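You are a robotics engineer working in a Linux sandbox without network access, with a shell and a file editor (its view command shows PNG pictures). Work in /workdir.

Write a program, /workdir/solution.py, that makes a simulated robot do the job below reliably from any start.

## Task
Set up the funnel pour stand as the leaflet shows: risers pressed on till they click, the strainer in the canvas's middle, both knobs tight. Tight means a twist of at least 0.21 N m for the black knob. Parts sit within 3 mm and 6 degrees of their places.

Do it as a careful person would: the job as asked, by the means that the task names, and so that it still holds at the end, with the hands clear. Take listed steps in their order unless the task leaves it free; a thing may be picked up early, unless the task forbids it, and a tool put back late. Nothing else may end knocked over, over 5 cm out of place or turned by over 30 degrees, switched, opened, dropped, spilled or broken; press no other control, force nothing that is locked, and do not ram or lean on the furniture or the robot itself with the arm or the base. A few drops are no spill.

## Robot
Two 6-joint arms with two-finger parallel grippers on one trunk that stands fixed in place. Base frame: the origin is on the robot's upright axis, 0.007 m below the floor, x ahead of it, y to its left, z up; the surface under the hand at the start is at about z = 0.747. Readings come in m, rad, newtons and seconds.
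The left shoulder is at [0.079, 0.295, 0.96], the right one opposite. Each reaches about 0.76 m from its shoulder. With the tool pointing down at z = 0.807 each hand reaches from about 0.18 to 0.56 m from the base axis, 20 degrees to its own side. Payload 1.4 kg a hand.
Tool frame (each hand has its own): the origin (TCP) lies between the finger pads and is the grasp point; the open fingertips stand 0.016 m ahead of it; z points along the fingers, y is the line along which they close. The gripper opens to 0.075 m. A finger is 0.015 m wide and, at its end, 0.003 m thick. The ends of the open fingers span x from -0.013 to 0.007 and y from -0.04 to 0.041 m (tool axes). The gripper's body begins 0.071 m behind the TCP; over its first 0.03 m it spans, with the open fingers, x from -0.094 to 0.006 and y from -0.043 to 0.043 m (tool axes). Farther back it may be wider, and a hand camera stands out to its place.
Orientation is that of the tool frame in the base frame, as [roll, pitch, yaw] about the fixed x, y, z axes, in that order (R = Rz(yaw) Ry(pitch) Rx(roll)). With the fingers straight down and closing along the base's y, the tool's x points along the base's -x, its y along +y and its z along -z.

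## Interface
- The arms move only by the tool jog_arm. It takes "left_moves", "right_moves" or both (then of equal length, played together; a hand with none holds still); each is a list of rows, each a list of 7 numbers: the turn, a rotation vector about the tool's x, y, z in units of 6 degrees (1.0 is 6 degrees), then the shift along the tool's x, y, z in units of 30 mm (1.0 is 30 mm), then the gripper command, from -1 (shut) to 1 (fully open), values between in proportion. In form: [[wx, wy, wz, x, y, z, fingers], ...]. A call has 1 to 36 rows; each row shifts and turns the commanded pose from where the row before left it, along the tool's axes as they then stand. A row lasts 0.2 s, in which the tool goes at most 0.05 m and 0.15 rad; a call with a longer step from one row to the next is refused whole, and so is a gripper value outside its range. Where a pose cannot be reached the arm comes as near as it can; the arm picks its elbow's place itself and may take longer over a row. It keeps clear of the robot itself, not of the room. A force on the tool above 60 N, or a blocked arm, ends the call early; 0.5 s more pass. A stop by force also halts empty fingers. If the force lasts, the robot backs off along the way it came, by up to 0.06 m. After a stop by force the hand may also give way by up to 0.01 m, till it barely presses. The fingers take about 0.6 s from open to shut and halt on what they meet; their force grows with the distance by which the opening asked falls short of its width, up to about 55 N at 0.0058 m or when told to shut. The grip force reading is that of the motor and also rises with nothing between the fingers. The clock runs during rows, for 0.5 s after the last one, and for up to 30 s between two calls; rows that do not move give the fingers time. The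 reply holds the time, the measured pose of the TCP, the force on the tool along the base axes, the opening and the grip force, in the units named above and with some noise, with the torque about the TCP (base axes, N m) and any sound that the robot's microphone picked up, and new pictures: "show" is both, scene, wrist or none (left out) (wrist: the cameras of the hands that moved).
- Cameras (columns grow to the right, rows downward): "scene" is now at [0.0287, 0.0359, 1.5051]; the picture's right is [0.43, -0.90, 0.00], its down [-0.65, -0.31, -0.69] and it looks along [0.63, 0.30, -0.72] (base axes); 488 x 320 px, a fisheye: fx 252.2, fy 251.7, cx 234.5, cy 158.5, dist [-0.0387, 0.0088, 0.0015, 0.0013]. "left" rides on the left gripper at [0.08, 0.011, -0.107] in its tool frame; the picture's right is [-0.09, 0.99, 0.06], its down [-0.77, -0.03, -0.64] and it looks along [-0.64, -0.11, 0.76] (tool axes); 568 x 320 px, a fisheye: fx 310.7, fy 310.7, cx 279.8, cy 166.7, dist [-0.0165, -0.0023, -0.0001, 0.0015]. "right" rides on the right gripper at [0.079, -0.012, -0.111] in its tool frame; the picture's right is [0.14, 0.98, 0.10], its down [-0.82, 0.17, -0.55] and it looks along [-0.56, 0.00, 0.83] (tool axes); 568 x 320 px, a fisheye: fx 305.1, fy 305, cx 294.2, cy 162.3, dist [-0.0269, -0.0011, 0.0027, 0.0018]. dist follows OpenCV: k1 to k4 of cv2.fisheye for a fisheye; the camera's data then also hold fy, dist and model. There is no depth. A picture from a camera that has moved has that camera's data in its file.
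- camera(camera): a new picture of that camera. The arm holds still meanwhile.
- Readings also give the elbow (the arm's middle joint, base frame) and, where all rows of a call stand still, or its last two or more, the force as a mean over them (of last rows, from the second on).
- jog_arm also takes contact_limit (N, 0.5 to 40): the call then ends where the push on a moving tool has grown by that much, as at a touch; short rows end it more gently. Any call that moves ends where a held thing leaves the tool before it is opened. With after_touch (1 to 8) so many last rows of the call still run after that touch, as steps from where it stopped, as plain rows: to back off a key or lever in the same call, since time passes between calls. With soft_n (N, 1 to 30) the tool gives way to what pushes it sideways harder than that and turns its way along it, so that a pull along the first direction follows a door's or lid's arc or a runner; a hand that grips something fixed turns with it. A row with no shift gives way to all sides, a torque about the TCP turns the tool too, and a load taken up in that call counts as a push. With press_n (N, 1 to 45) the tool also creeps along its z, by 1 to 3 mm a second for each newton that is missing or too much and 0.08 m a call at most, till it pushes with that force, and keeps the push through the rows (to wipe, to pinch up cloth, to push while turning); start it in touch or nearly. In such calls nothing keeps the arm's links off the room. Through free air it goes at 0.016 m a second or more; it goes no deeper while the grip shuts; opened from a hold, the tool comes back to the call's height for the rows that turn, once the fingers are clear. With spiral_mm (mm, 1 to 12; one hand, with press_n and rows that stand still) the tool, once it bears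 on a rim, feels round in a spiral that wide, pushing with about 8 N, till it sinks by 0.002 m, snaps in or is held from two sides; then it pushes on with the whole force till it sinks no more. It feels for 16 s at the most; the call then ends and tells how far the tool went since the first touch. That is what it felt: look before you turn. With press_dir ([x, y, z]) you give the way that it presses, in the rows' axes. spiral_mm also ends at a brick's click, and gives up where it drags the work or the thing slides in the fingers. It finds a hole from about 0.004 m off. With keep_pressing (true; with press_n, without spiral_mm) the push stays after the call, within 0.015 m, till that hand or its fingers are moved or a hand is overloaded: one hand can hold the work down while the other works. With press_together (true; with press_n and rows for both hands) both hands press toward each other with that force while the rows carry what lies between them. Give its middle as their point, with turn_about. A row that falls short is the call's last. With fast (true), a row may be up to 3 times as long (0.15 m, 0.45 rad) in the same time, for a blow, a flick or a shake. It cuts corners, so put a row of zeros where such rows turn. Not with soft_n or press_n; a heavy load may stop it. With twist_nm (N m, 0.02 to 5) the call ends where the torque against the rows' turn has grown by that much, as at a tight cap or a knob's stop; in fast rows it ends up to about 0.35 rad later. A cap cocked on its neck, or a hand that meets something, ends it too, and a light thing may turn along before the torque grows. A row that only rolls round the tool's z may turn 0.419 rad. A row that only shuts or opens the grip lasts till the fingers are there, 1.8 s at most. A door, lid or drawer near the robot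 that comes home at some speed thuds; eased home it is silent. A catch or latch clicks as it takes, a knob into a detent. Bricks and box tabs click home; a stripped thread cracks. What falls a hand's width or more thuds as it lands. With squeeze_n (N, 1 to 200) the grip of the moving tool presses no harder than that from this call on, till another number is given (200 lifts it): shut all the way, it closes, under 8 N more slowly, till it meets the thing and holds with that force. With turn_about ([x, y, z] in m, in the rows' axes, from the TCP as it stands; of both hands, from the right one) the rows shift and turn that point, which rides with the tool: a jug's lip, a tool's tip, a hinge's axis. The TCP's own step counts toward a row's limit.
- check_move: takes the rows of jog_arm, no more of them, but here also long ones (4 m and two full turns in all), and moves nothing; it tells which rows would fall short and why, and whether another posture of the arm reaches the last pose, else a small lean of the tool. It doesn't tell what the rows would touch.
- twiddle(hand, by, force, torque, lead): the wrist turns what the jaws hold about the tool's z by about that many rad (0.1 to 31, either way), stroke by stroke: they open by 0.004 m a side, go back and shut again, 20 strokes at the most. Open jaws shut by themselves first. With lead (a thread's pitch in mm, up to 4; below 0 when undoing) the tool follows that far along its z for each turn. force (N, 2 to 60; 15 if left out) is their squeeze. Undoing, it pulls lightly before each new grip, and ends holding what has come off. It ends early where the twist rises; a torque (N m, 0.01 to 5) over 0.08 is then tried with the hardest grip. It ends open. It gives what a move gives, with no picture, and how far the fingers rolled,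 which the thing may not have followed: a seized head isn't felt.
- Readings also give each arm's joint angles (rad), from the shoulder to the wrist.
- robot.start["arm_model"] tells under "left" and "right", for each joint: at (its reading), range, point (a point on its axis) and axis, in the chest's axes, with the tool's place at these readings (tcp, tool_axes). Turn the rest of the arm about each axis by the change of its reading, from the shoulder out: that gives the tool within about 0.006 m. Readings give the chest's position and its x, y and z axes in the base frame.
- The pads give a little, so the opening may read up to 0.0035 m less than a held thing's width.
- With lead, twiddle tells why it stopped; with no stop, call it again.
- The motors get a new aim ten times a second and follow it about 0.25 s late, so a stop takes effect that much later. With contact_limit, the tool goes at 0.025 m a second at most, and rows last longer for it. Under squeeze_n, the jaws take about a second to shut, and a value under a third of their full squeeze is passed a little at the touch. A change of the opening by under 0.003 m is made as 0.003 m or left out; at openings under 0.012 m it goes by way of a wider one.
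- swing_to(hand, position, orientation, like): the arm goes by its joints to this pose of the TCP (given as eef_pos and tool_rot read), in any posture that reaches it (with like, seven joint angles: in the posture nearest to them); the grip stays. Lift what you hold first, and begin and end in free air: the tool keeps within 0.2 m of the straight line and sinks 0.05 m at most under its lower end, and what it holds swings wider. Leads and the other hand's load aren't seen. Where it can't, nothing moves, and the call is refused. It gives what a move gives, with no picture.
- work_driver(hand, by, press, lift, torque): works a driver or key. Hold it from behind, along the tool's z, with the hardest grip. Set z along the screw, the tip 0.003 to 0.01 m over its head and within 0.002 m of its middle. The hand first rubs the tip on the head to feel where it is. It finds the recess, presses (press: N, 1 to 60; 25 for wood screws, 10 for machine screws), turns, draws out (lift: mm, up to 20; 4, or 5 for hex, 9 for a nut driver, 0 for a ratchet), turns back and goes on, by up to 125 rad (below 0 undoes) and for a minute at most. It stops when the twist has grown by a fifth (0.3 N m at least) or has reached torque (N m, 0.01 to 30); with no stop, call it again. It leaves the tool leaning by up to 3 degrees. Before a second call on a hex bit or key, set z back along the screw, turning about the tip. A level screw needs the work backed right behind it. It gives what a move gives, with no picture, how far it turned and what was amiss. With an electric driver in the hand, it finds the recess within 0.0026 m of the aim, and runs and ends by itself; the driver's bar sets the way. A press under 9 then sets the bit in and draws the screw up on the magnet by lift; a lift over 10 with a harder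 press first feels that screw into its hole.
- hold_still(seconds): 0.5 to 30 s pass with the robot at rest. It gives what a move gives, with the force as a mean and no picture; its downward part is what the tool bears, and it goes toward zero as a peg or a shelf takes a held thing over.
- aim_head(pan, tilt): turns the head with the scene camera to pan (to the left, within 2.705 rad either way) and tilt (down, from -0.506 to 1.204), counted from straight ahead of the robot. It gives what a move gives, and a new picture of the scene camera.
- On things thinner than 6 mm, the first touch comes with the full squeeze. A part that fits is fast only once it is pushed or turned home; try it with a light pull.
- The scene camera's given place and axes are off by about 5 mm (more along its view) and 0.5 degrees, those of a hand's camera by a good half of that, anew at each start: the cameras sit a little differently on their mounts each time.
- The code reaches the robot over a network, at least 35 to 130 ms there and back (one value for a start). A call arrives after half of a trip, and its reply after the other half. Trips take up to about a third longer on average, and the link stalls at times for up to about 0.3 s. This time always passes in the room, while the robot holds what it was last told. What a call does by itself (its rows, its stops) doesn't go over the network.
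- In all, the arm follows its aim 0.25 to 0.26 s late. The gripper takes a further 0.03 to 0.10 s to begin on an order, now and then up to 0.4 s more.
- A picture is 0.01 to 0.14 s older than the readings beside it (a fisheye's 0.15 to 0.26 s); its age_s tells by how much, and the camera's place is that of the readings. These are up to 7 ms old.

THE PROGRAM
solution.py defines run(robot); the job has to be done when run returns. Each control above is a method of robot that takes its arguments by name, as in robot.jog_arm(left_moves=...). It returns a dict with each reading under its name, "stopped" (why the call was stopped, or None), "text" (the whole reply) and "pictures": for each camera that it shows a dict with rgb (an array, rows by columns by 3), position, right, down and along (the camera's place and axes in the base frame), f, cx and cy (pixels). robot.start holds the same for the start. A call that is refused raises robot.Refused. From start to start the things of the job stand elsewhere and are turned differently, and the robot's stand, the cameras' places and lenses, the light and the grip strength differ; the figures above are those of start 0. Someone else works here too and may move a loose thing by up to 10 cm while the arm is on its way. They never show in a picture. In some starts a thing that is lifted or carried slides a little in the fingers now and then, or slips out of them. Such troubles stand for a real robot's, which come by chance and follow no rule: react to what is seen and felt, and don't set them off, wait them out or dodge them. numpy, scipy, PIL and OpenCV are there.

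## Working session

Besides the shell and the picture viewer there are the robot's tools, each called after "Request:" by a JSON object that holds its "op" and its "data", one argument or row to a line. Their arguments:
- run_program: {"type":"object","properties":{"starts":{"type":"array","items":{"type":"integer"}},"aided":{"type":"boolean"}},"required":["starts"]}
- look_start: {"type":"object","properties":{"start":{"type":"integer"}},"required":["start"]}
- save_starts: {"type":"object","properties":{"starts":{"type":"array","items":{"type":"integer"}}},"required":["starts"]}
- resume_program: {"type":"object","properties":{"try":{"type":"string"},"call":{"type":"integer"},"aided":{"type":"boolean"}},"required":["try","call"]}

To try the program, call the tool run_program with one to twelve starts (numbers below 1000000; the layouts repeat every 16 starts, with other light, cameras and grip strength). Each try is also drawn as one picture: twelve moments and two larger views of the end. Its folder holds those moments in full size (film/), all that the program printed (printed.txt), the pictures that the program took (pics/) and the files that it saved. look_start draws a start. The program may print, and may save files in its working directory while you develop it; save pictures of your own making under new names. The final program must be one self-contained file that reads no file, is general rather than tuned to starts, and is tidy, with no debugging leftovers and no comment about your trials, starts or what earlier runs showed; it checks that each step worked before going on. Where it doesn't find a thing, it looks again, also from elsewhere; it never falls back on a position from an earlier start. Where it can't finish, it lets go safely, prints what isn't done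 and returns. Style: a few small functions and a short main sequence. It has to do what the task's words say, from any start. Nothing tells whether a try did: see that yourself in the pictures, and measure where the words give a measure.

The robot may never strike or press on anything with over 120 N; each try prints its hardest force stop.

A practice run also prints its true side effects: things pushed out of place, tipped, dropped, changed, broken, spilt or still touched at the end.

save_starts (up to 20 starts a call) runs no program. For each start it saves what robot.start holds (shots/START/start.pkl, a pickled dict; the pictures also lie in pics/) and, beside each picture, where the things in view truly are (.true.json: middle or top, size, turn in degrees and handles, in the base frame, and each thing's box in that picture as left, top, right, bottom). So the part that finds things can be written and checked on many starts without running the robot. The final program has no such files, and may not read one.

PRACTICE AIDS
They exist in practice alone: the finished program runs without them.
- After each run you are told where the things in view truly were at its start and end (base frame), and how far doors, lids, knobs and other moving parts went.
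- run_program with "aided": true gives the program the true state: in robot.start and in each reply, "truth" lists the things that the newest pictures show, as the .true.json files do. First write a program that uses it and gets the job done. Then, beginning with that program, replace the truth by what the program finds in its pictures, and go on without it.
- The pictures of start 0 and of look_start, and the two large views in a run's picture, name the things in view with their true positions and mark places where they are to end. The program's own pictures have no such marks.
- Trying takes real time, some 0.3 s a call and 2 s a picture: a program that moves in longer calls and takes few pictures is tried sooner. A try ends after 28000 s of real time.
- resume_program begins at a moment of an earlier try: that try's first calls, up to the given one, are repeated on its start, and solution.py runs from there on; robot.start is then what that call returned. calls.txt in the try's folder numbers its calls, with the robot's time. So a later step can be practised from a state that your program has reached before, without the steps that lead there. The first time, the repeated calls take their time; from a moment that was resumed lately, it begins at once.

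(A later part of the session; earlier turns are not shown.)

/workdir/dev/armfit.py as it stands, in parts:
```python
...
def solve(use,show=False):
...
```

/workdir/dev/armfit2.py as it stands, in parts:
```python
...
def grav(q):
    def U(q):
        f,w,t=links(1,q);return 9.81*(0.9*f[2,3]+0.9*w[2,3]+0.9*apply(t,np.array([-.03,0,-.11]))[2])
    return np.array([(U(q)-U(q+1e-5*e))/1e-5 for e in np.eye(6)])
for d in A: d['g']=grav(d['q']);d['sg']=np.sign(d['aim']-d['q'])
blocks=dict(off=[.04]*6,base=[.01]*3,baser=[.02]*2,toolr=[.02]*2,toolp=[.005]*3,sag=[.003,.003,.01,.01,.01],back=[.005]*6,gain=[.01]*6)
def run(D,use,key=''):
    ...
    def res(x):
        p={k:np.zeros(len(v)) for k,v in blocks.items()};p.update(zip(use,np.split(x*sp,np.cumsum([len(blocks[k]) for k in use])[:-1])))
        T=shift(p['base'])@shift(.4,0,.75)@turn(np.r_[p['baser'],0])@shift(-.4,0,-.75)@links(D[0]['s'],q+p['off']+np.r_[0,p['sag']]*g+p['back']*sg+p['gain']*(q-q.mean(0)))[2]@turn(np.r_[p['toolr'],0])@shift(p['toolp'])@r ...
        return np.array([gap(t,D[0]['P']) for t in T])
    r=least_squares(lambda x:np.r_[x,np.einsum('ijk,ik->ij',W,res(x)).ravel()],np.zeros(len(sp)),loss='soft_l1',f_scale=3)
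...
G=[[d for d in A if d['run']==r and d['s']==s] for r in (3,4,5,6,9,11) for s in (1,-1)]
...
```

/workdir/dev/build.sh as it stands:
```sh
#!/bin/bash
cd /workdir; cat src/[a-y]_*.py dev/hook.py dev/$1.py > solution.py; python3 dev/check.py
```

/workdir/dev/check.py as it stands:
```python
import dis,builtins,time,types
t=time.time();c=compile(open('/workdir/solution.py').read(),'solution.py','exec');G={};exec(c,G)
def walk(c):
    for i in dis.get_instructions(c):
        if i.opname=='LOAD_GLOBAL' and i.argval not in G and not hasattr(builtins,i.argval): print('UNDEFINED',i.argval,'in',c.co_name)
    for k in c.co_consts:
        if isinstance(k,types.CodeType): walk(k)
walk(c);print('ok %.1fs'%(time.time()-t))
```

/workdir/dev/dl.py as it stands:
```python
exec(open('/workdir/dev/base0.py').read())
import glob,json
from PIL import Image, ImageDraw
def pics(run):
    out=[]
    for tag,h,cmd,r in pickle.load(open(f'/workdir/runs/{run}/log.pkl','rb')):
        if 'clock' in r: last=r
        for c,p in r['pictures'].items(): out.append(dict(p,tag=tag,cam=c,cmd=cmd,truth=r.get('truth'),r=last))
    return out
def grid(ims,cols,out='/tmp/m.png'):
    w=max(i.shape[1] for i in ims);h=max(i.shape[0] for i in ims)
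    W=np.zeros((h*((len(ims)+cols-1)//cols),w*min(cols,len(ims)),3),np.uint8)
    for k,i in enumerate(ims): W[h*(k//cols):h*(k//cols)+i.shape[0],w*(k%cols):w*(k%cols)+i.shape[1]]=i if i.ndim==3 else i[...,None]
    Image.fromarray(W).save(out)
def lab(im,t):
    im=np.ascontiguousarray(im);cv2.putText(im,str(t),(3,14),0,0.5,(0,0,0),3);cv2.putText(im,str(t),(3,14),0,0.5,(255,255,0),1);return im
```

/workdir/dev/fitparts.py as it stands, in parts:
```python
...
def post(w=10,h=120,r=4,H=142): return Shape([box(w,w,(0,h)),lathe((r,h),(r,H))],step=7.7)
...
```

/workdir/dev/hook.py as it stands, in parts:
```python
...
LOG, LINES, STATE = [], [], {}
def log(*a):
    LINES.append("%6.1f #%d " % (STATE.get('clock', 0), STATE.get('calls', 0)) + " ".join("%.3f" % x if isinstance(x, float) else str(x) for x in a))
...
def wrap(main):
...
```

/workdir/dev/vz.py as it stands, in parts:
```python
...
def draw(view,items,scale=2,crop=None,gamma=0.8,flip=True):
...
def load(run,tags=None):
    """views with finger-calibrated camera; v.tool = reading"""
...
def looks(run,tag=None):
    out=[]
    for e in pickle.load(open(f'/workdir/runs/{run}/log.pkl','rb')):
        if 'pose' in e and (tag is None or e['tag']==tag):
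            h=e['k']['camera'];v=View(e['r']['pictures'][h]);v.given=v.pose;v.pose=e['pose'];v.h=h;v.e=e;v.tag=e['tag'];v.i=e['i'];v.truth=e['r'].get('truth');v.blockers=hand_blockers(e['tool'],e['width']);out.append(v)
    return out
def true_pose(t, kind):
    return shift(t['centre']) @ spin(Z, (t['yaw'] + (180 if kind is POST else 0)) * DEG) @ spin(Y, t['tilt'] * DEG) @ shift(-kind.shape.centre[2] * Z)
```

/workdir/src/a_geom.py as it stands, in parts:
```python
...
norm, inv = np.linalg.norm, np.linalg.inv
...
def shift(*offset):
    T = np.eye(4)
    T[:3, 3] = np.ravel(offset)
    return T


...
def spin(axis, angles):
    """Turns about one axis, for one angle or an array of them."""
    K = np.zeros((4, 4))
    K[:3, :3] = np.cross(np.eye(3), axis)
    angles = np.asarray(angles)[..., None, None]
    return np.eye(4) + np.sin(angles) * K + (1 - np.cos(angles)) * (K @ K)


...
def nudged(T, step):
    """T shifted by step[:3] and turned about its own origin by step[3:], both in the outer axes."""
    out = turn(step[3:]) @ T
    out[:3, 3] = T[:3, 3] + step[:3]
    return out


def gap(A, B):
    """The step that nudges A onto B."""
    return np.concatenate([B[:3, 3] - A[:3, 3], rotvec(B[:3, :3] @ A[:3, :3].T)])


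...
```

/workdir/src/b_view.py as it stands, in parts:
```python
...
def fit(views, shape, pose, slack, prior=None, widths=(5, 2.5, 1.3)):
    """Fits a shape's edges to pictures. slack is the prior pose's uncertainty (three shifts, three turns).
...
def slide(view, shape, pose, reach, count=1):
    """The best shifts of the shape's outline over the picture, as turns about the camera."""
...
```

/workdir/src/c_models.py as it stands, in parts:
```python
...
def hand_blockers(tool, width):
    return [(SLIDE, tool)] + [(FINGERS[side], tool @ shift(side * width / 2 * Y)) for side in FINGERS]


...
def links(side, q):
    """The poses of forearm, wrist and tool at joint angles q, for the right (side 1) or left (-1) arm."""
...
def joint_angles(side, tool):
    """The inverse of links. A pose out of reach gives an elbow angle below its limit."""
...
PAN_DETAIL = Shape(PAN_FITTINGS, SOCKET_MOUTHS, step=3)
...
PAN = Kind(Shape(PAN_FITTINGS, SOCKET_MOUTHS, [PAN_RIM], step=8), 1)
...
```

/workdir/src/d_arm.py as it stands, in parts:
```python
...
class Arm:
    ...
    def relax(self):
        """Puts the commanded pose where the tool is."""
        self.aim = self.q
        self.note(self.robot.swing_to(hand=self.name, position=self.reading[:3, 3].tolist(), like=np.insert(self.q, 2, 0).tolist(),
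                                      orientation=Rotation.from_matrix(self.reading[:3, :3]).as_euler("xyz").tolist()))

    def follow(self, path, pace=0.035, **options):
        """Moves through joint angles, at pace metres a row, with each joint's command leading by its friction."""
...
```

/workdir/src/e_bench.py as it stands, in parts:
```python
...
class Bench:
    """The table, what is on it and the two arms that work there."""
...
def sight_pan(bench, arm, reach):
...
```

```bash
cd /workdir && cat > /tmp/t.py <<'E'
__name__='x'
exec(open('/workdir/dev/armfit2.py').read().replace("gain=[.01]*6)","gain=[.01]*6,lin=[.03]*9,tw=[.02]*9)").replace("        return np.array([gap(t","        T[:,:3,3]+=(links(D[0]['s'],q)[2][:,:3,3]-[.4,0,.85])@p['lin'].reshape(3,3).T\n        return np.array([gap(t"))
V=looks('013_start4')
for h in SIDE:
    W=[v for v in V if v.h==h];M=[inv(links(SIDE[h],v.e['q'])[2])@v.given for v in W];M0=nudged(M[0],np.median([gap(M[0],m) for m in M],0))
    print(np.std([joint_angles(SIDE[h],v.given@inv(M0))-v.e['q'] for v in W],0)*1e3)
for k in (0,3):
  for use in (['off','base','sag','back'],['off','base','sag','back','baser'],['off','base','sag','back','lin']):
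    r=run(G[k],use);print(round(r[0]),r[2]*1e3)
    if 'baser' in use and k==0:
        for d,e in zip(G[k],r[1]): print('   ',d['q'],round(d['sc'],2),e*1e3)
for use in (['off','base','sag','back'],['off','base','sag','back','baser'],['off','base','sag','back','lin']):
    R=[run(D,use) for D in G];print(use,[round(r[0]) for r in R],np.median(abs(np.vstack([r[1] for r in R])),0)*1.5e3)
E
python3 /tmp/t.py
```

```text
168
[0.4 1.4 2.9 2.4 1.  1.5]
[0.5 1.2 2.6 2.1 0.9 1. ]
220 [ 8.  -3.4 -2.3 88.6  7.  45.5 22.5 -3.3 -4.5 -0.   2.   3.1 -8.1  1.6 -6.3 -3.2 -2.5 -1.1 -4.8 -1.4]
215 [ 11.7  16.5  -6.   88.2   6.   50.6  25.2  -3.4   1.8  -0.4   2.1   3.8  -2.4   4.2  -6.4  -3.2  -2.5  -0.7  -5.3  -1.2   6.8 -14.2]
    [0.4 0.7 1.4 0.9 0.8 1.7] 0.61 [ 0.5 -0.6  1.2 -1.5 -1.1  0.5]
    [ 1.2  0.8  1.4  0.9  2.3 -1.8] 0.6 [  0.1  -0.6  -0.    8.8 -12.4   1.5]
    [0.6 0.9 1.  1.3 1.2 0.1] 0.56 [-2.3  1.1  0.1 -2.8 -3.9  2.3]
    [ 0.4  0.4  2.5 -0.5  0.9  1.7] 0.61 [ 1.4 -2.8  0.8 -0.4 -5.8 -5.2]
    [ 1.1  0.4  2.5 -0.5  2.2 -1.8] 0.57 [-0.5 -0.2 -0.9 -4.5  3.5  0.3]
    [1.  0.3 2.1 0.3 2.  0. ] 0.53 [-0.9 -1.  -0.2 -1.5 13.9 -8.9]
    [ 1.2  1.   1.1  1.2  2.4 -0.3] 0.56 [ 0.6  0.9 -0.9 -3.3  6.5 -3.8]
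    [ 0.4  1.1  0.8  1.4  1.1 -1.7] 0.6 [-15.    7.   -0.7  -4.5  -5.3  16.6]
    [1.  1.  0.7 1.4 1.8 1.5] 0.56 [-0.1  0.5 -0.3 -1.5  3.6  0.5]
    [ 0.5  0.4  2.   0.3  1.1 -1.3] 0.59 [ 2.1 -3.5  1.6 -2.9 -3.1 -9.4]
    [0.4 0.5 1.9 0.4 1.  0.6] 0.58 [ 3.6 -1.7  0.9  0.6 -8.9 -5.9]
    [0.3 1.  1.1 1.2 0.7 0.9] 0.61 [-6.4  3.  -0.2 -0.  -7.6  7.9]
    [1.  0.5 1.7 0.6 1.8 1.5] 0.56 [-1.1 -0.7  0.1 -2.7  4.2 -0.5]
    [ 1.   1.   0.8  1.4  2.1 -1.6] 0.64 [  2.    1.7   1.5 -10.6 -25.9   2.9]
177 [  8.2  22.9 -25.   96.3  11.2  44.6  14.4  -6.   -3.4  -0.7   0.5  -0.2 -17.8   1.1  -8.4  -1.    0.1  -0.5  -5.5  -0.3 -47.5  -4.8  60.4  41.1  17.7  14.   14.2 -17.8  24. ]
78 [ -0.1  -0.6  16.  -47.   26.5  43.  -10.8  -2.4   7.5   0.9  -1.5  -1.6   0.8   3.8  -3.7  -0.9  -1.6  -2.5  -3.9  -0.7]
72 [  3.   23.8  10.3 -50.   24.3  48.4  -7.3  -2.   15.7   0.7  -1.    0.8   9.    5.7  -3.6  -0.9  -1.7  -2.6  -4.   -1.   -5.5 -18.6]
70 [  1.9   9.3  13.7 -52.3  28.5  44.8 -11.1  -1.3   8.1   0.4  -1.   -1.1  -0.3   1.9  -3.6  -1.3  -3.2  -3.4  -4.1  -0.9  -2.4   1.1  12.1  -0.4 -11.5  10.5  15.    5.2 -12.9]
['off', 'base', 'sag', 'back'] [220, 28, 22, 78, 26, 30, 40, 24, 55, 18, 34, 24] [0.6 0.6 0.6 5.5 7.  2.9]
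['off', 'base', 'sag', 'back', 'baser'] [215, 20, 18, 72, 17, 19, 26, 19, 30, 14, 17, 15] [0.6 0.5 0.6 3.6 5.9 2.1]
['off', 'base', 'sag', 'back', 'lin'] [177, 25, 17, 70, 19, 29, 25, 23, 35, 16, 30, 20] [0.6 0.4 0.6 4.4 6.7 2.9]
```

```bash
cd /workdir && cat > /tmp/t.py <<'E'
exec(open('/workdir/dev/vz.py').read())
np.set_printoptions(precision=1)
for run,h in ((3,'right'),(4,'left')):
    L=pickle.load(open(f'runs/013_start{run}/log.pkl','rb'))
    W=[v for v in looks(f'013_start{run}','calib') if v.h==h];M=[inv(links(SIDE[h],v.e['q'])[2])@v.given for v in W];M0=nudged(M[0],np.median([gap(M[0],m) for m in M],0))
    for a,v in zip(W[4:],W[5:12]):
        rows=np.array(L[v.i-2]['k'][h+'_moves'])
        print((joint_angles(SIDE[h],v.given@inv(M0))-v.e['q'])*1e3,'lag',(v.e['aim']-v.e['q'])*1e3,'dq',v.e['q']-a.e['q'],v.e['r']['pictures'][h]['age_s'],len(rows))
E
python3 /tmp/t.py
```

```text
[ 0.4 -1.6  2.2 -2.3  0.8  0.3] lag [ -7.6  19.9 -17.6 -18.5 -16.5   7.4] dq [-0.1 -0.  -0.4  0.8 -0.2  1.8] 0.217 22
[-0.  -0.2 -0.3 -0.3  0.8  1.3] lag [  7.1  29.6  -9.7 -10.1  21.3  -6.5] dq [ 0.2  0.6 -1.   1.   0.4 -0.4] 0.229 14
[ 0.4  1.9 -3.8  1.8  0.2 -1. ] lag [ -9.4  30.6 -20.   14.5 -19.1 -13.9] dq [-0.8  0.1 -0.3  0.2 -1.3 -1.3] 0.228 16
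[ 0.3 -1.3  2.7 -2.9  0.7 -0.1] lag [ 10.2 -30.9  -2.5  -3.2  16.   12.2] dq [ 0.5 -0.  -0.1  0.   0.8  3.2] 0.238 25
[ 0.4  0.2 -0.1 -0.2 -0.2 -0.8] lag [ -9.6 -27.   15.  -16.9 -21.  -16.7] dq [-0.5 -0.6  1.3 -1.1 -0.7 -2.8] 0.226 23
[-0.2 -0.3  0.2  0.2 -0.6  0.4] lag [ -7.3  20.3 -18.1  12.3 -21.4  12.6] dq [-0.1  0.1 -0.1  0.1 -0.2  1.9] 0.22 19
[ 0.5  1.  -2.3  1.9 -0.1 -1. ] lag [ -6.6  39.7 -38.   26.4 -21.5  11.2] dq [-0.1  0.5 -0.8  0.8 -0.2  0.4] 0.247 10
[ 0.2 -1.1  3.6 -2.   1.2 -2.1] lag [  9.1 -28.7  17.1 -20.2  22.7 -18.8] dq [ 0.5 -0.4  0.8 -0.7  1.  -0.2] 0.184 13
[-0.   0.2 -1.1  1.3 -0.5 -1. ] lag [ -9.2  26.2 -25.6  17.9 -13.1 -17.2] dq [-0.5  0.1 -0.3  0.3 -0.9 -1.2] 0.156 12
[ 0.1  0.4 -0.6  1.   0.9  2.7] lag [  9.   34.3 -30.1  15.3  22.8  18.1] dq [ 0.6  0.4 -0.6  0.5  1.   2. ] 0.174 17
[-0.  -0.   0.1 -0.7  0.1 -1. ] lag [ -9.  -27.3  11.8 -19.4  19.7 -14.5] dq [-0.  -0.5  1.  -1.   0.  -2.1] 0.175 17
[-0.5 -0.1  0.8 -1.6  1.   1.6] lag [ -6.9 -26.3  15.2 -20.2  -6.3  16.9] dq [-0.3 -0.3  0.4 -0.3 -0.7  2.4] 0.173 25
[-0.2  2.2 -3.9  1.3 -1.5  0.7] lag [ -5.9  27.7 -19.7  12.4 -22.6 -15.6] dq [-0.5  0.9 -1.4  1.3 -1.  -0.2] 0.152 13
[-0.2 -1.   1.8 -1.3 -0.2 -1. ] lag [  8.6 -37.4  21.9 -22.4  12.9 -13.8] dq [ 0.5 -0.5  0.6 -0.4  1.1 -0.2] 0.182 14
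```

```bash
cd /workdir && cat > /tmp/t.py <<'E'
__name__='x'
exec(open('/workdir/dev/armfit2.py').read())
for k in (0,3):
  for d in sorted(G[k],key=lambda d:d['q'][0]):
    tool=links(d['s'],d['q'])[2];true=d['P']@inv(d['rel']);A_=spin(Z,-d['s']*d['q'][0])
    print(d['q'],tool[:3,3]*1e3,gap(A_@tool,A_@true)*1e3,'dq',((joint_angles(d['s'],true)-d['q'])*1e3).round())
  print()
E
python3 /tmp/t.py
```

```text
168
[0.3 1.  1.1 1.2 0.7 0.9] [424.3 -13.2 902.2] [ -1.3   1.    0.4 -18.  114.3  -5.3] dq [   5.   82. -146.  164.   16.   19.]
[0.4 0.7 1.4 0.9 0.8 1.7] [437.7   5.8 907.1] [  5.  -11.9  -5.5  -8.5 122.  -30.6] dq [ -23.   84. -142.  173.   10.    9.]
[ 0.4  0.4  2.5 -0.5  0.9  1.7] [345.5 -14.3 871.9] [  6.6 -10.9 -16.   15.3 115.8 -22.8] dq [-33.  57. -77. 134. -17.   2.]
[0.4 0.5 1.9 0.4 1.  0.6] [356.7 -31.4 867.7] [ -0.4  -9.2  -5.5  -2.6 107.6 -29.4] dq [-23.  63. -85. 126.   6.   6.]
[ 0.4  1.1  0.8  1.4  1.1 -1.7] [485.4 -47.  849.9] [-15.4   5.9  -1.4 -23.9 108.   -9.8] dq [  19.   78. -140.  153.   20.   36.]
[ 0.5  0.4  2.   0.3  1.1 -1.3] [428.3 -67.2 848.9] [ -7.3 -12.  -12.2   3.5 111.9 -39.6] dq [-27.  60. -78. 124.   3.  13.]
[0.6 0.9 1.  1.3 1.2 0.1] [389.9 -14.4 895.1] [ -7.2  -5.8   1.2 -20.1 100.4 -26.1] dq [  -8.   85. -145.  153.   20.   19.]
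[1.  0.5 1.7 0.6 1.8 1.5] [318.2  72.7 868.8] [-11.3 -19.1 -11.8   7.9  87.6 -41.3] dq [-46.  41. -39.  85.  -7.  -3.]
[1.  1.  0.7 1.4 1.8 1.5] [338.4 106.5 880.7] [-11.7 -19.2  -6.1  -8.8  86.9 -42.1] dq [ -36.   91. -146.  143.   10.    6.]
[1.  0.3 2.1 0.3 2.  0. ] [312.   -9.3 846. ] [-13.2 -15.6  -8.    9.2  80.5 -36.6] dq [-46.  31. -29.  76. -11.  -6.]
[ 1.   1.   0.8  1.4  2.1 -1.6] [411.4  68.2 917.8] [-10.9 -15.7  -0.5 -40.4  58.8 -37.8] dq [-22.  46. -63.  86.  40.  19.]
[ 1.1  0.4  2.5 -0.5  2.2 -1.8] [348.1 -15.1 872.8] [ -7.9 -21.4 -17.1  18.7  66.8 -25.6] dq [-69.  36. -13.  30. -42. -24.]
[ 1.2  0.8  1.4  0.9  2.3 -1.8] [373.7  77.5 891.8] [-14.8 -20.3  -6.6 -18.9  44.6 -31.2] dq [-41.  -0.  37.  -4.  19. -16.]
[ 1.2  1.   1.1  1.2  2.4 -0.3] [327.2  51.2 885.4] [-10.8 -20.7   1.2 -13.8  57.8 -33.2] dq [-45.  20. -19.  46.  17. -14.]

[0.1 1.3 0.5 1.4 0.6 0.5] [508.3  94.5 858.9] [ -4.6 -11.5  -7.7  28.2   6.7   3.7] dq [  26.  -71.  157. -127.   24.   58.]
[0.3 0.9 1.1 0.9 1.  1.3] [495.9  24.5 886.3] [-1.1 -3.1  0.9 16.7 -5.6 39.5] dq [ 12. -44.  71. -61.  28.  55.]
[ 0.3  1.1  0.7  1.3  1.1 -0.4] [501.2  90.8 862.5] [ -1.7  -5.8  -0.2  18.7 -16.   41.7] dq [  16.  -71.  132. -101.   25.   60.]
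[ 0.3  0.5  2.3 -0.6  1.   1.9] [439.8  38.2 856.1] [ -4.4  -2.6   9.6  -8.8 -11.9  38.7] dq [ 18. -45.  50. -42.  39.  49.]
[ 0.4  0.8  1.2  0.8  1.3 -1.7] [558.   88.5 863.3] [ -3.4  -1.9   5.   11.1 -22.8  49. ] dq [ 14. -48.  73. -65.  31.  58.]
[0.6 0.4 2.  0.1 1.6 0.7] [414.7  21.8 833.2] [ -0.9  -6.4   6.2   3.3 -37.8  47.2] dq [ 28. -34.  42. -42.  48.  58.]
[0.6 0.8 1.1 1.  1.7 0.4] [446.8  20.6 863.8] [  0.9  -5.    1.5  13.7 -37.7  52.5] dq [ 16. -37.  61. -55.  30.  63.]
[ 0.7  0.4  2.2 -0.3  1.9 -1.8] [483.7  62.9 875.8] [ -6.2  -4.   10.6  -9.7 -35.2  47.7] dq [ 24. -36.  21.  -3.  46.  58.]
[ 0.8  1.   0.8  1.2  2.  -1.1] [500.9  23.8 893.8] [ -0.3  -6.3   3.1   5.6 -48.   40.1] dq [ 14. -33.  54. -47.  16.  57.]
[0.8 0.8 1.1 0.9 1.9 1.8] [451.  -74.9 859.6] [  3.7  -3.1   4.2  16.8 -42.7  51.6] dq [ 18. -17.  26. -29.  36.  67.]
[ 0.9  0.7  1.5  0.6  2.2 -0.5] [442.1  29.6 858.4] [ -1.3  -6.7   2.7  11.4 -58.6  44.2] dq [ 19. -19.  30. -30.  32.  68.]
[ 0.9  0.7  1.6  0.4  2.3 -1.7] [471.   -2.6 886.3] [ -1.5 -10.3   6.6  12.5 -50.4  37.8] dq [30. -4. -4. 10. 41. 75.]
[ 0.9  1.1  0.7  1.2  2.3 -1.7] [501.  -44.  894.5] [ -2.6  -5.    4.7  14.5 -61.5  40.9] dq [ 13. -21.  36. -25.  22.  73.]
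[0.9 1.2 0.6 1.4 2.3 0.3] [419.3 -23.6 847.3] [  3.   -7.4  -2.5  32.6 -66.2  40.9] dq [ 19. -24.  59. -45.  32.  82.]
```

```bash
cd /workdir && sed -n 20,28p runs/013_start3/calls.txt | cut -c1-100; grep sight runs/013_start3/log.txt | sed -n 7,9p; cat > solution.py <<'E'
import numpy as np, cv2
def run(robot):
    g=lambda r:r['pictures']['right']['rgb'][:130].astype(np.float32).mean(2)
    a=robot.camera(camera='right')
    for k in range(3):
        b=robot.camera(camera='right');print(cv2.phaseCorrelate(g(a),g(b)),b['pictures']['right']['position'])
    robot.hold_still(seconds=2)
    b=robot.camera(camera='right');print(cv2.phaseCorrelate(g(a),g(b)),b['pictures']['right']['position'])
E
```

```text
20 56.7 s jog_arm
21 56.8 s camera
22 60.9 s jog_arm
23 61.0 s camera
24 67.0 s jog_arm
25 67.0 s camera
26 72.6 s jog_arm
27 72.7 s camera
28 77.5 s jog_arm
  56.7 #21 sight right 0.562 [  2.92   0.7   -0.24  11.51 -12.7   -6.72]
  60.9 #23 sight right 0.595 [-17.3    8.88  -2.1  -15.95  -6.9   25.52]
  67.0 #25 sight right 0.562 [ 1.47 -0.3  -5.68  3.67 -2.32 -5.66]
```

Request:
{"op": "resume_program", "data": {
  "try": "013_start3",
  "call": 22,
  "aided": true
}}

```text
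start 3: the program ran to its end; ended at 64 s after 6 calls; force stops 0; side effects: none; picture: runs/014_start3/film.png
truly, at the start (base frame, m): drip pan middle [0.42, 0.065, 0.758], turned -91.0 degrees; primed canvas middle [0.39, 0.366, 0.786], turned 74.0 degrees; pink strainer middle [0.333, -0.188, 0.753], turned 27.0 degrees; square post middle [0.276, 0.373, 0.751], turned 85.0 degrees; square post middle [0.326, 0.339, 0.751], turned 93.0 degrees; oak bridge middle [0.27, 0.049, 0.76], turned 90.0 degrees; purple funnel middle [0.353, -0.327, 0.774], turned 63.0 degrees; white funnel middle [0.393, -0.221, 0.755], turned 117.0 degrees; teal funnel middle [0.287, -0.41, 0.774], turned -154.0 degrees; yellow riser middle [0.264, -0.163, 0.756], turned 139.0 degrees; yellow riser middle [0.547, -0.182, 0.756], turned -159.0 degrees; yellow riser middle [0.264, -0.326, 0.756], turned -143.0 degrees; yellow riser middle [0.439, -0.393, 0.756], turned -80.0 degrees; black knob middle [0.238, -0.245, 0.749], turned 111.0 degrees; black knob middle [0.6, -0.343, 0.749], turned 137.0 degrees; wooden trestle middle [0.27, 0.049, 0.748], turned -90.0 degrees
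truly, at the end (base frame, m): drip pan middle [0.42, 0.065, 0.758], turned -91.0 degrees; primed canvas middle [0.39, 0.366, 0.786], turned 74.0 degrees; pink strainer middle [0.333, -0.188, 0.753], turned 27.0 degrees; square post middle [0.276, 0.373, 0.751], turned 85.0 degrees; square post middle [0.326, 0.339, 0.751], turned 93.0 degrees; oak bridge middle [0.27, 0.049, 0.76], turned 90.0 degrees; purple funnel middle [0.353, -0.327, 0.774], turned 63.0 degrees; white funnel middle [0.393, -0.221, 0.755], turned 117.0 degrees; teal funnel middle [0.287, -0.41, 0.774], turned -154.0 degrees; yellow riser middle [0.264, -0.163, 0.756], turned 139.0 degrees; yellow riser middle [0.547, -0.182, 0.756], turned -159.0 degrees; yellow riser middle [0.264, -0.326, 0.756], turned -143.0 degrees; yellow riser middle [0.439, -0.393, 0.756], turned -80.0 degrees; black knob middle [0.238, -0.245, 0.749], turned 111.0 degrees; black knob middle [0.6, -0.343, 0.749], turned 137.0 degrees; funnel stand middle [0.47, -0.226, 0.759], turned -56.0 degrees
((0.17512595597526115, 0.3050494807737465), 1.0132710278279498) [ 0.551  -0.1542  0.9048]
((0.24999610174080544, 0.16619676019610097), 1.000146575229158) [ 0.551  -0.1542  0.9048]
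((0.3243266848029407, 0.08718065600250213), 0.984438975357715) [ 0.551  -0.1542  0.9048]
((0.3661917186534538, 0.04291035511340624), 0.9699950210351512) [ 0.551  -0.1541  0.9048]
```

```bash
cd /workdir && cat > /tmp/t.py <<'E'
__name__='x'
exec(open('/workdir/dev/armfit2.py').read())
V=looks('013_start3','calib');ims=[]
for k in (7,11):
    v=V[k];d=G[0][k];tool=links(1,v.e['q'])[2];v.pose=tool@V[13].e['mount'];v.blockers=hand_blockers(tool,.075)
    ims.append(draw(v,[(PAN.shape,tool@d['rel'])],1.3))
ims.append(cv2.resize(np.array(Image.open(sorted(glob.glob('runs/014_start3/pics/*right.png'))[-1]))[::-1,::-1,:3],None,fx=1.3,fy=1.3))
grid([ims[0],ims[2],ims[1]],2)
E
python3 /tmp/t.py
```

```text
168
```

View /tmp/m.png

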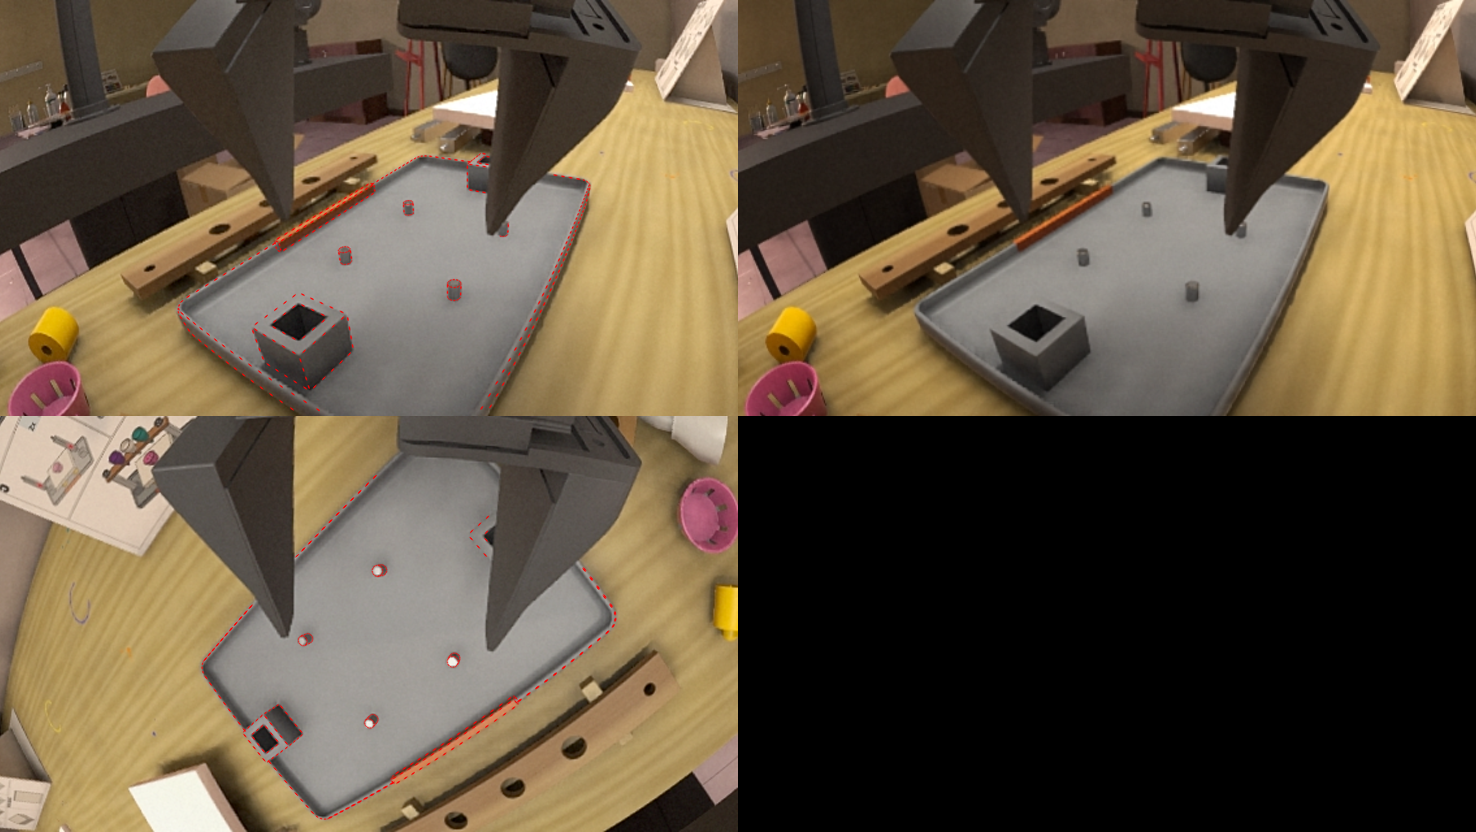

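```bash
cd /workdir && python3 - <<'E'
exec(open('/workdir/dev/vz.py').read())
V=looks('013_start3','calib')
open('dev/e9.py','w').write('''
def main(robot):
    robot.start['pictures'] = {h: robot.camera(camera=h)['pictures'][h] for h in ('left', 'right')}
    bench = Bench(robot); arm = bench.arms[0]; arm.mount = np.array(%r)
    P = bench.pan.pose = true_pose([t for t in STATE['truth'] if t['name'] == 'drip pan'][0], PAN); bench.table = P[2, 3]
    q = arm.q.copy()
    def show(tag):
        v, F, s, I = sight_pan(bench, arm, 50); true = P @ inv(F) @ arm.tool
        print(tag, arm.q, round(s, 2), (gap(arm.tool, true) * 1000).round())
    show('start'); arm.relax(); robot.hold_still(seconds=1); show('relaxed')
    for j, d in [(0, .06)] * 4 + [(0, -.08)] * 5 + [(0, .16)] + [(5, .5)] * 2 + [(5, -1.0), (1, -.15), (1, .15)]:
        q[j] += d; arm.follow([q]); show(j)
run = wrap(main)
''' % V[13].e['mount'].tolist())
E
dev/build.sh e9
```

```text
ok 0.5s
```

Request:
{"op": "resume_program", "data": {
  "try": "013_start3",
  "call": 22,
  "aided": true
}}

```text
start 3: the program ran to its end; ended at 93 s after 36 calls; force stops 0; side effects: none; picture: runs/015_start3/film.png
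truly, at the start (base frame, m): drip pan middle [0.42, 0.065, 0.758], turned -91.0 degrees; primed canvas middle [0.39, 0.366, 0.786], turned 74.0 degrees; pink strainer middle [0.333, -0.188, 0.753], turned 27.0 degrees; square post middle [0.276, 0.373, 0.751], turned 85.0 degrees; square post middle [0.326, 0.339, 0.751], turned 93.0 degrees; oak bridge middle [0.27, 0.049, 0.76], turned 90.0 degrees; purple funnel middle [0.353, -0.327, 0.774], turned 63.0 degrees; white funnel middle [0.393, -0.221, 0.755], turned 117.0 degrees; teal funnel middle [0.287, -0.41, 0.774], turned -154.0 degrees; yellow riser middle [0.264, -0.163, 0.756], turned 139.0 degrees; yellow riser middle [0.547, -0.182, 0.756], turned -159.0 degrees; yellow riser middle [0.264, -0.326, 0.756], turned -143.0 degrees; yellow riser middle [0.439, -0.393, 0.756], turned -80.0 degrees; black knob middle [0.238, -0.245, 0.749], turned 111.0 degrees; black knob middle [0.6, -0.343, 0.749], turned 137.0 degrees; wooden trestle middle [0.27, 0.049, 0.748], turned -90.0 degrees
truly, at the end (base frame, m): drip pan middle [0.42, 0.065, 0.758], turned -91.0 degrees; primed canvas middle [0.39, 0.366, 0.786], turned 74.0 degrees; pink strainer middle [0.333, -0.188, 0.753], turned 27.0 degrees; square post middle [0.276, 0.373, 0.751], turned 85.0 degrees; square post middle [0.326, 0.339, 0.751], turned 93.0 degrees; oak bridge middle [0.27, 0.049, 0.76], turned 90.0 degrees; white funnel middle [0.393, -0.221, 0.755], turned 117.0 degrees; teal funnel middle [0.287, -0.41, 0.774], turned -154.0 degrees; yellow riser middle [0.264, -0.163, 0.756], turned 139.0 degrees; yellow riser middle [0.547, -0.182, 0.756], turned -159.0 degrees; black knob middle [0.238, -0.245, 0.749], turned 111.0 degrees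; funnel stand middle [0.47, -0.226, 0.759], turned -56.0 degrees; wooden trestle middle [0.27, 0.049, 0.748], turned -90.0 degrees; leaflet middle [0.742, -0.005, 0.873], turned -93.0 degrees; wooden rest middle [0.398, 0.365, 0.766], turned -103.0 degrees; white box lid flap middle [0.344, 0.86, 0.742], turned to 0.0 degrees (shut 90.0, open 0.0)
truly, parts that move: white box lid flap turns from 90 (shut) to 0 (open) degrees: 0 at the start, 0 to 0 on the way, 0 at the end
start [ 0.45  1.06  0.75  1.38  1.06 -1.66] 0.59 [-16.  -1.  -1. -65.  88.  -9.]
relaxed [ 0.45  1.06  0.75  1.39  1.06 -1.66] 0.6 [-16.  -2.  -2. -65.  89. -10.]
0 [ 0.51  1.06  0.76  1.39  1.06 -1.66] 0.61 [-13.  -7.  -2. -71.  85. -19.]
0 [ 0.57  1.06  0.74  1.38  1.06 -1.66] 0.61 [-15.  -9.  -4. -78.  87. -21.]
0 [ 0.63  1.05  0.75  1.39  1.06 -1.66] 0.61 [-11. -11.  -2. -79.  71. -23.]
0 [ 0.69  1.06  0.77  1.38  1.06 -1.66] 0.37 [-14. -12. -19. -13.  18. -22.]
0 [ 0.61  1.06  0.74  1.4   1.06 -1.66] 0.61 [-14.  -7.  -3. -76.  74. -12.]
0 [ 0.53  1.05  0.77  1.37  1.06 -1.66] 0.61 [-14.  -6.  -2. -75.  84. -11.]
0 [ 0.45  1.06  0.77  1.38  1.06 -1.66] 0.6 [-16.  -2.  -1. -65.  87. -12.]
0 [ 0.37  1.05  0.73  1.4   1.06 -1.66] 0.56 [-19.   3.  -4. -54.  97.  -9.]
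0 [ 0.29  1.05  0.77  1.37  1.06 -1.66] 0.54 [-18.   4.  -4. -49. 106. -13.]
0 [ 0.44  1.05  0.72  1.4   1.05 -1.66] 0.59 [-16.  -3.  -3. -65.  89. -12.]
5 [ 0.45  1.06  0.75  1.39  1.06 -1.16] 0.57 [-15.  -4.   1. -62.  89. -12.]
5 [ 0.45  1.06  0.76  1.38  1.06 -0.66] 0.6 [-14.  -4.   1. -65.  93. -15.]
5 [ 0.44  1.06  0.74  1.4   1.06 -1.66] 0.59 [-16.  -3.  -3. -65.  91. -15.]
1 [ 0.45  0.9   0.77  1.37  1.06 -1.67] 0.59 [-14.  -6.  -7. -62.  99. -22.]
1 [ 0.45  1.05  0.76  1.39  1.06 -1.66] 0.59 [-15.  -3.  -1. -64.  86. -13.]
```

```bash
cd /workdir && cat > /tmp/t.py <<'E'
__name__='x'
exec(open('/workdir/dev/armfit2.py').read())
V=looks('015_start3');P=G[0][0]['P'];ex=[]
for v in V:
    tool=v.e['tool'];slack = [0.02] * 3 + [0.1] * 3
    r=max((fit([v], PAN.shape, m @ P, slack, widths=(8, 5, 2.5, 1.3)) for m in slide(v, PAN.shape, P, 50, 3)), key=lambda f: f[1])
    F,sc,I=fit([v],PAN_DETAIL,r[0],slack,widths=(3,2,1.3))
    if sc>.5: ex.append(dict(run=3,s=1,q=v.e['q'],aim=v.e['aim'],rel=inv(tool)@F,I=I,sc=sc,P=P,g=grav(v.e['q']),sg=np.sign(v.e['aim']-v.e['q'])))
ex=ex[2:];pickle.dump(ex,open('/tmp/ex.pkl','wb'))
for v in V:
    for t in v.truth:
        if t['name']=='leaflet': L=t
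print(L)
E
python3 /tmp/t.py; cat > dev/armfit3.py <<'E'
__name__='x'
exec(open('/workdir/dev/armfit2.py').read())
G[0]=G[0]+pickle.load(open('/tmp/ex.pkl','rb'))[::3]
def go(D,feats,show=False):
    W=np.array([np.linalg.cholesky(inv(inv(d['I'])+np.diag([.5e-3]*3+[.002]*3)**2)).T for d in D]);q=np.array([d['q'] for d in D]);g=np.array([d['g'] for d in D]);sg=np.array([d['sg'] for d in D]);rel=np.array([d['rel'] for d in D]);s=D[0]['s']
    q=q+sg*np.array([-3.4,-1.2,-.5,-1.4,-2,-2.5])/1e3
    def res(dq=0,pre=np.eye(4),post=np.eye(4),mid=None):
        a=(q+dq).T;Ls=[shift(.06,-.3*s,.96)@spin(Z,s*a[0])@shift(.02*X),spin(Y,a[1])@shift(.264*Z),spin(Y,a[2])@shift(-.06,0,.245),spin(Y,a[3])@shift(.074*Z),spin(X,s*(a[4]-np.pi/2)),spin(Z,s*a[5])@shift(.044,0,.1663)]
        T=pre
        for k,l in enumerate(Ls): T=T@l@(mid[1] if mid and mid[0]==k else np.eye(4))
        return np.array([gap(t,D[0]['P']) for t in T@post@rel])
    x=least_squares(lambda x:np.r_[x/.05,np.einsum('ijk,ik->ij',W,res(x[:6],shift(x[6:]))).ravel()],np.zeros(9)).x
    R=lambda dq=0,pre=np.eye(4),**k:res(x[:6]+dq,pre@shift(x[6:]),**k)
    r0=R();C={};e=1e-5
    for j,u in enumerate(np.eye(6)):
        c=(R(e*u)-r0)/e;C[f'off{j}']=c*.05
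        C[f'sag{j}']=c*g[:,j:j+1]*.02
        for k in range(6): C[f'q{j}*q{k}']=c*(q-q.mean(0))[:,k:k+1]*.02
        C[f'q{j}^2']=c*(q-q.mean(0))[:,j:j+1]**2*.02
        C[f'base{j}']=(R(pre=nudged(shift(.4,0,.85),e*u)@shift(-.4,0,-.85))-r0)/e*.02
        for k in range(6): C[f'L{k}_{j}']=(R(mid=(k,nudged(np.eye(4),e*u)))-r0)/e*.02
    w=lambda r:np.einsum('ijk,ik->ij',W,r).ravel()
    def cost(names):
        A=np.array([w(C[n]) for n in names]).T;b=-w(r0);y=np.linalg.solve(A.T@A+np.eye(len(names)),A.T@b);return (((A@y-b)**2).sum()+y@y)/2,y
    use=[f'off{j}' for j in range(6)]+[f'base{j}' for j in range(3)];o=str((x*1e3).round())+' %d'%cost(use)[0]
    for k in range(feats):
        n=min(C,key=lambda n:cost(use+[n])[0]);use.append(n);c,y=cost(use);o+=f' | {n} {y[-1]*20:.0f} ->{c:.0f}'
    print(o)
for D in G: go(D,4)
E
python3 dev/armfit3.py
```

```text
168
168
[ 13. -21.  -4. 124.  14.  47.  22.  -1. -12.] 1449 | q0*q1 29 ->1012 | L0_0 -15 ->753 | q0*q5 -4 ->585 | L1_2 -9 ->551
[  1.  -7.  -0. -14.  28.  26.  -5.  -1.  -1.] 53 | q3*q1 -12 ->31 | base4 -15 ->23 | q4*q0 -5 ->22 | q1^2 -8 ->21
[ 14.  11.  -8.  13.   2.  64.   5. -10.   2.] 26 | L5_3 4 ->18 | q4*q0 -8 ->13 | q0*q3 -1 ->12 | base4 -7 ->11
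[  0.  23.   3. -53.  27.  44. -12.  -3.  13.] 143 | q0^2 46 ->86 | q4^2 10 ->76 | base4 -13 ->68 | q4*q0 -13 ->63
[ -5.  -2.  10.  -5. -18.  20.   0.  -5.  -1.] 50 | L0_0 6 ->30 | base3 -9 ->23 | q3*q5 1 ->19 | L1_2 2 ->17
[ -24.   -3.    9.    5.  -30. -117.    0.   -6.   -1.] 62 | q3*q1 -16 ->30 | base3 12 ->19 | base4 -8 ->17 | q3*q3 -3 ->16
[ -8.   7.   4.  -1.  11. -82.  -5.   5.   0.] 59 | base3 -13 ->45 | base4 -9 ->42 | q0*q5 -0 ->38 | q1*q3 -1 ->36
[ -1.  -6.  14. -42. -21.  25.  -7.   4.   2.] 31 | q3*q1 -9 ->25 | L5_3 -5 ->17 | q5*q1 6 ->16 | q0*q4 -1 ->15
[-5. -3. 10. -5. -9. 30.  1. -3. -1.] 82 | base4 -17 ->64 | q0*q3 1 ->56 | L1_2 3 ->48 | q5*q1 11 ->41
[-16.  -2.   2.  18. -14.  26.   1.  -2.  -3.] 37 | L1_2 5 ->18 | base3 6 ->15 | q5*q4 -3 ->13 | q1^2 -9 ->12
[  7.   6.  -3. -36.  27.  -8.  -9.  -1.   0.] 49 | base3 -17 ->23 | L4_4 -4 ->20 | q5*q4 7 ->19 | q1*q4 1 ->18
[-15.  -9.  13. -38. -17.  25.  -8.  -0.   1.] 46 | q3*q1 -10 ->23 | base4 -10 ->17 | q1^2 -12 ->14 | base3 4 ->12Traceback (most recent call last):
  File "/tmp/t.py", line 13, in <module>
    print(L)
          ^
NameError: name 'L' is not defined
```

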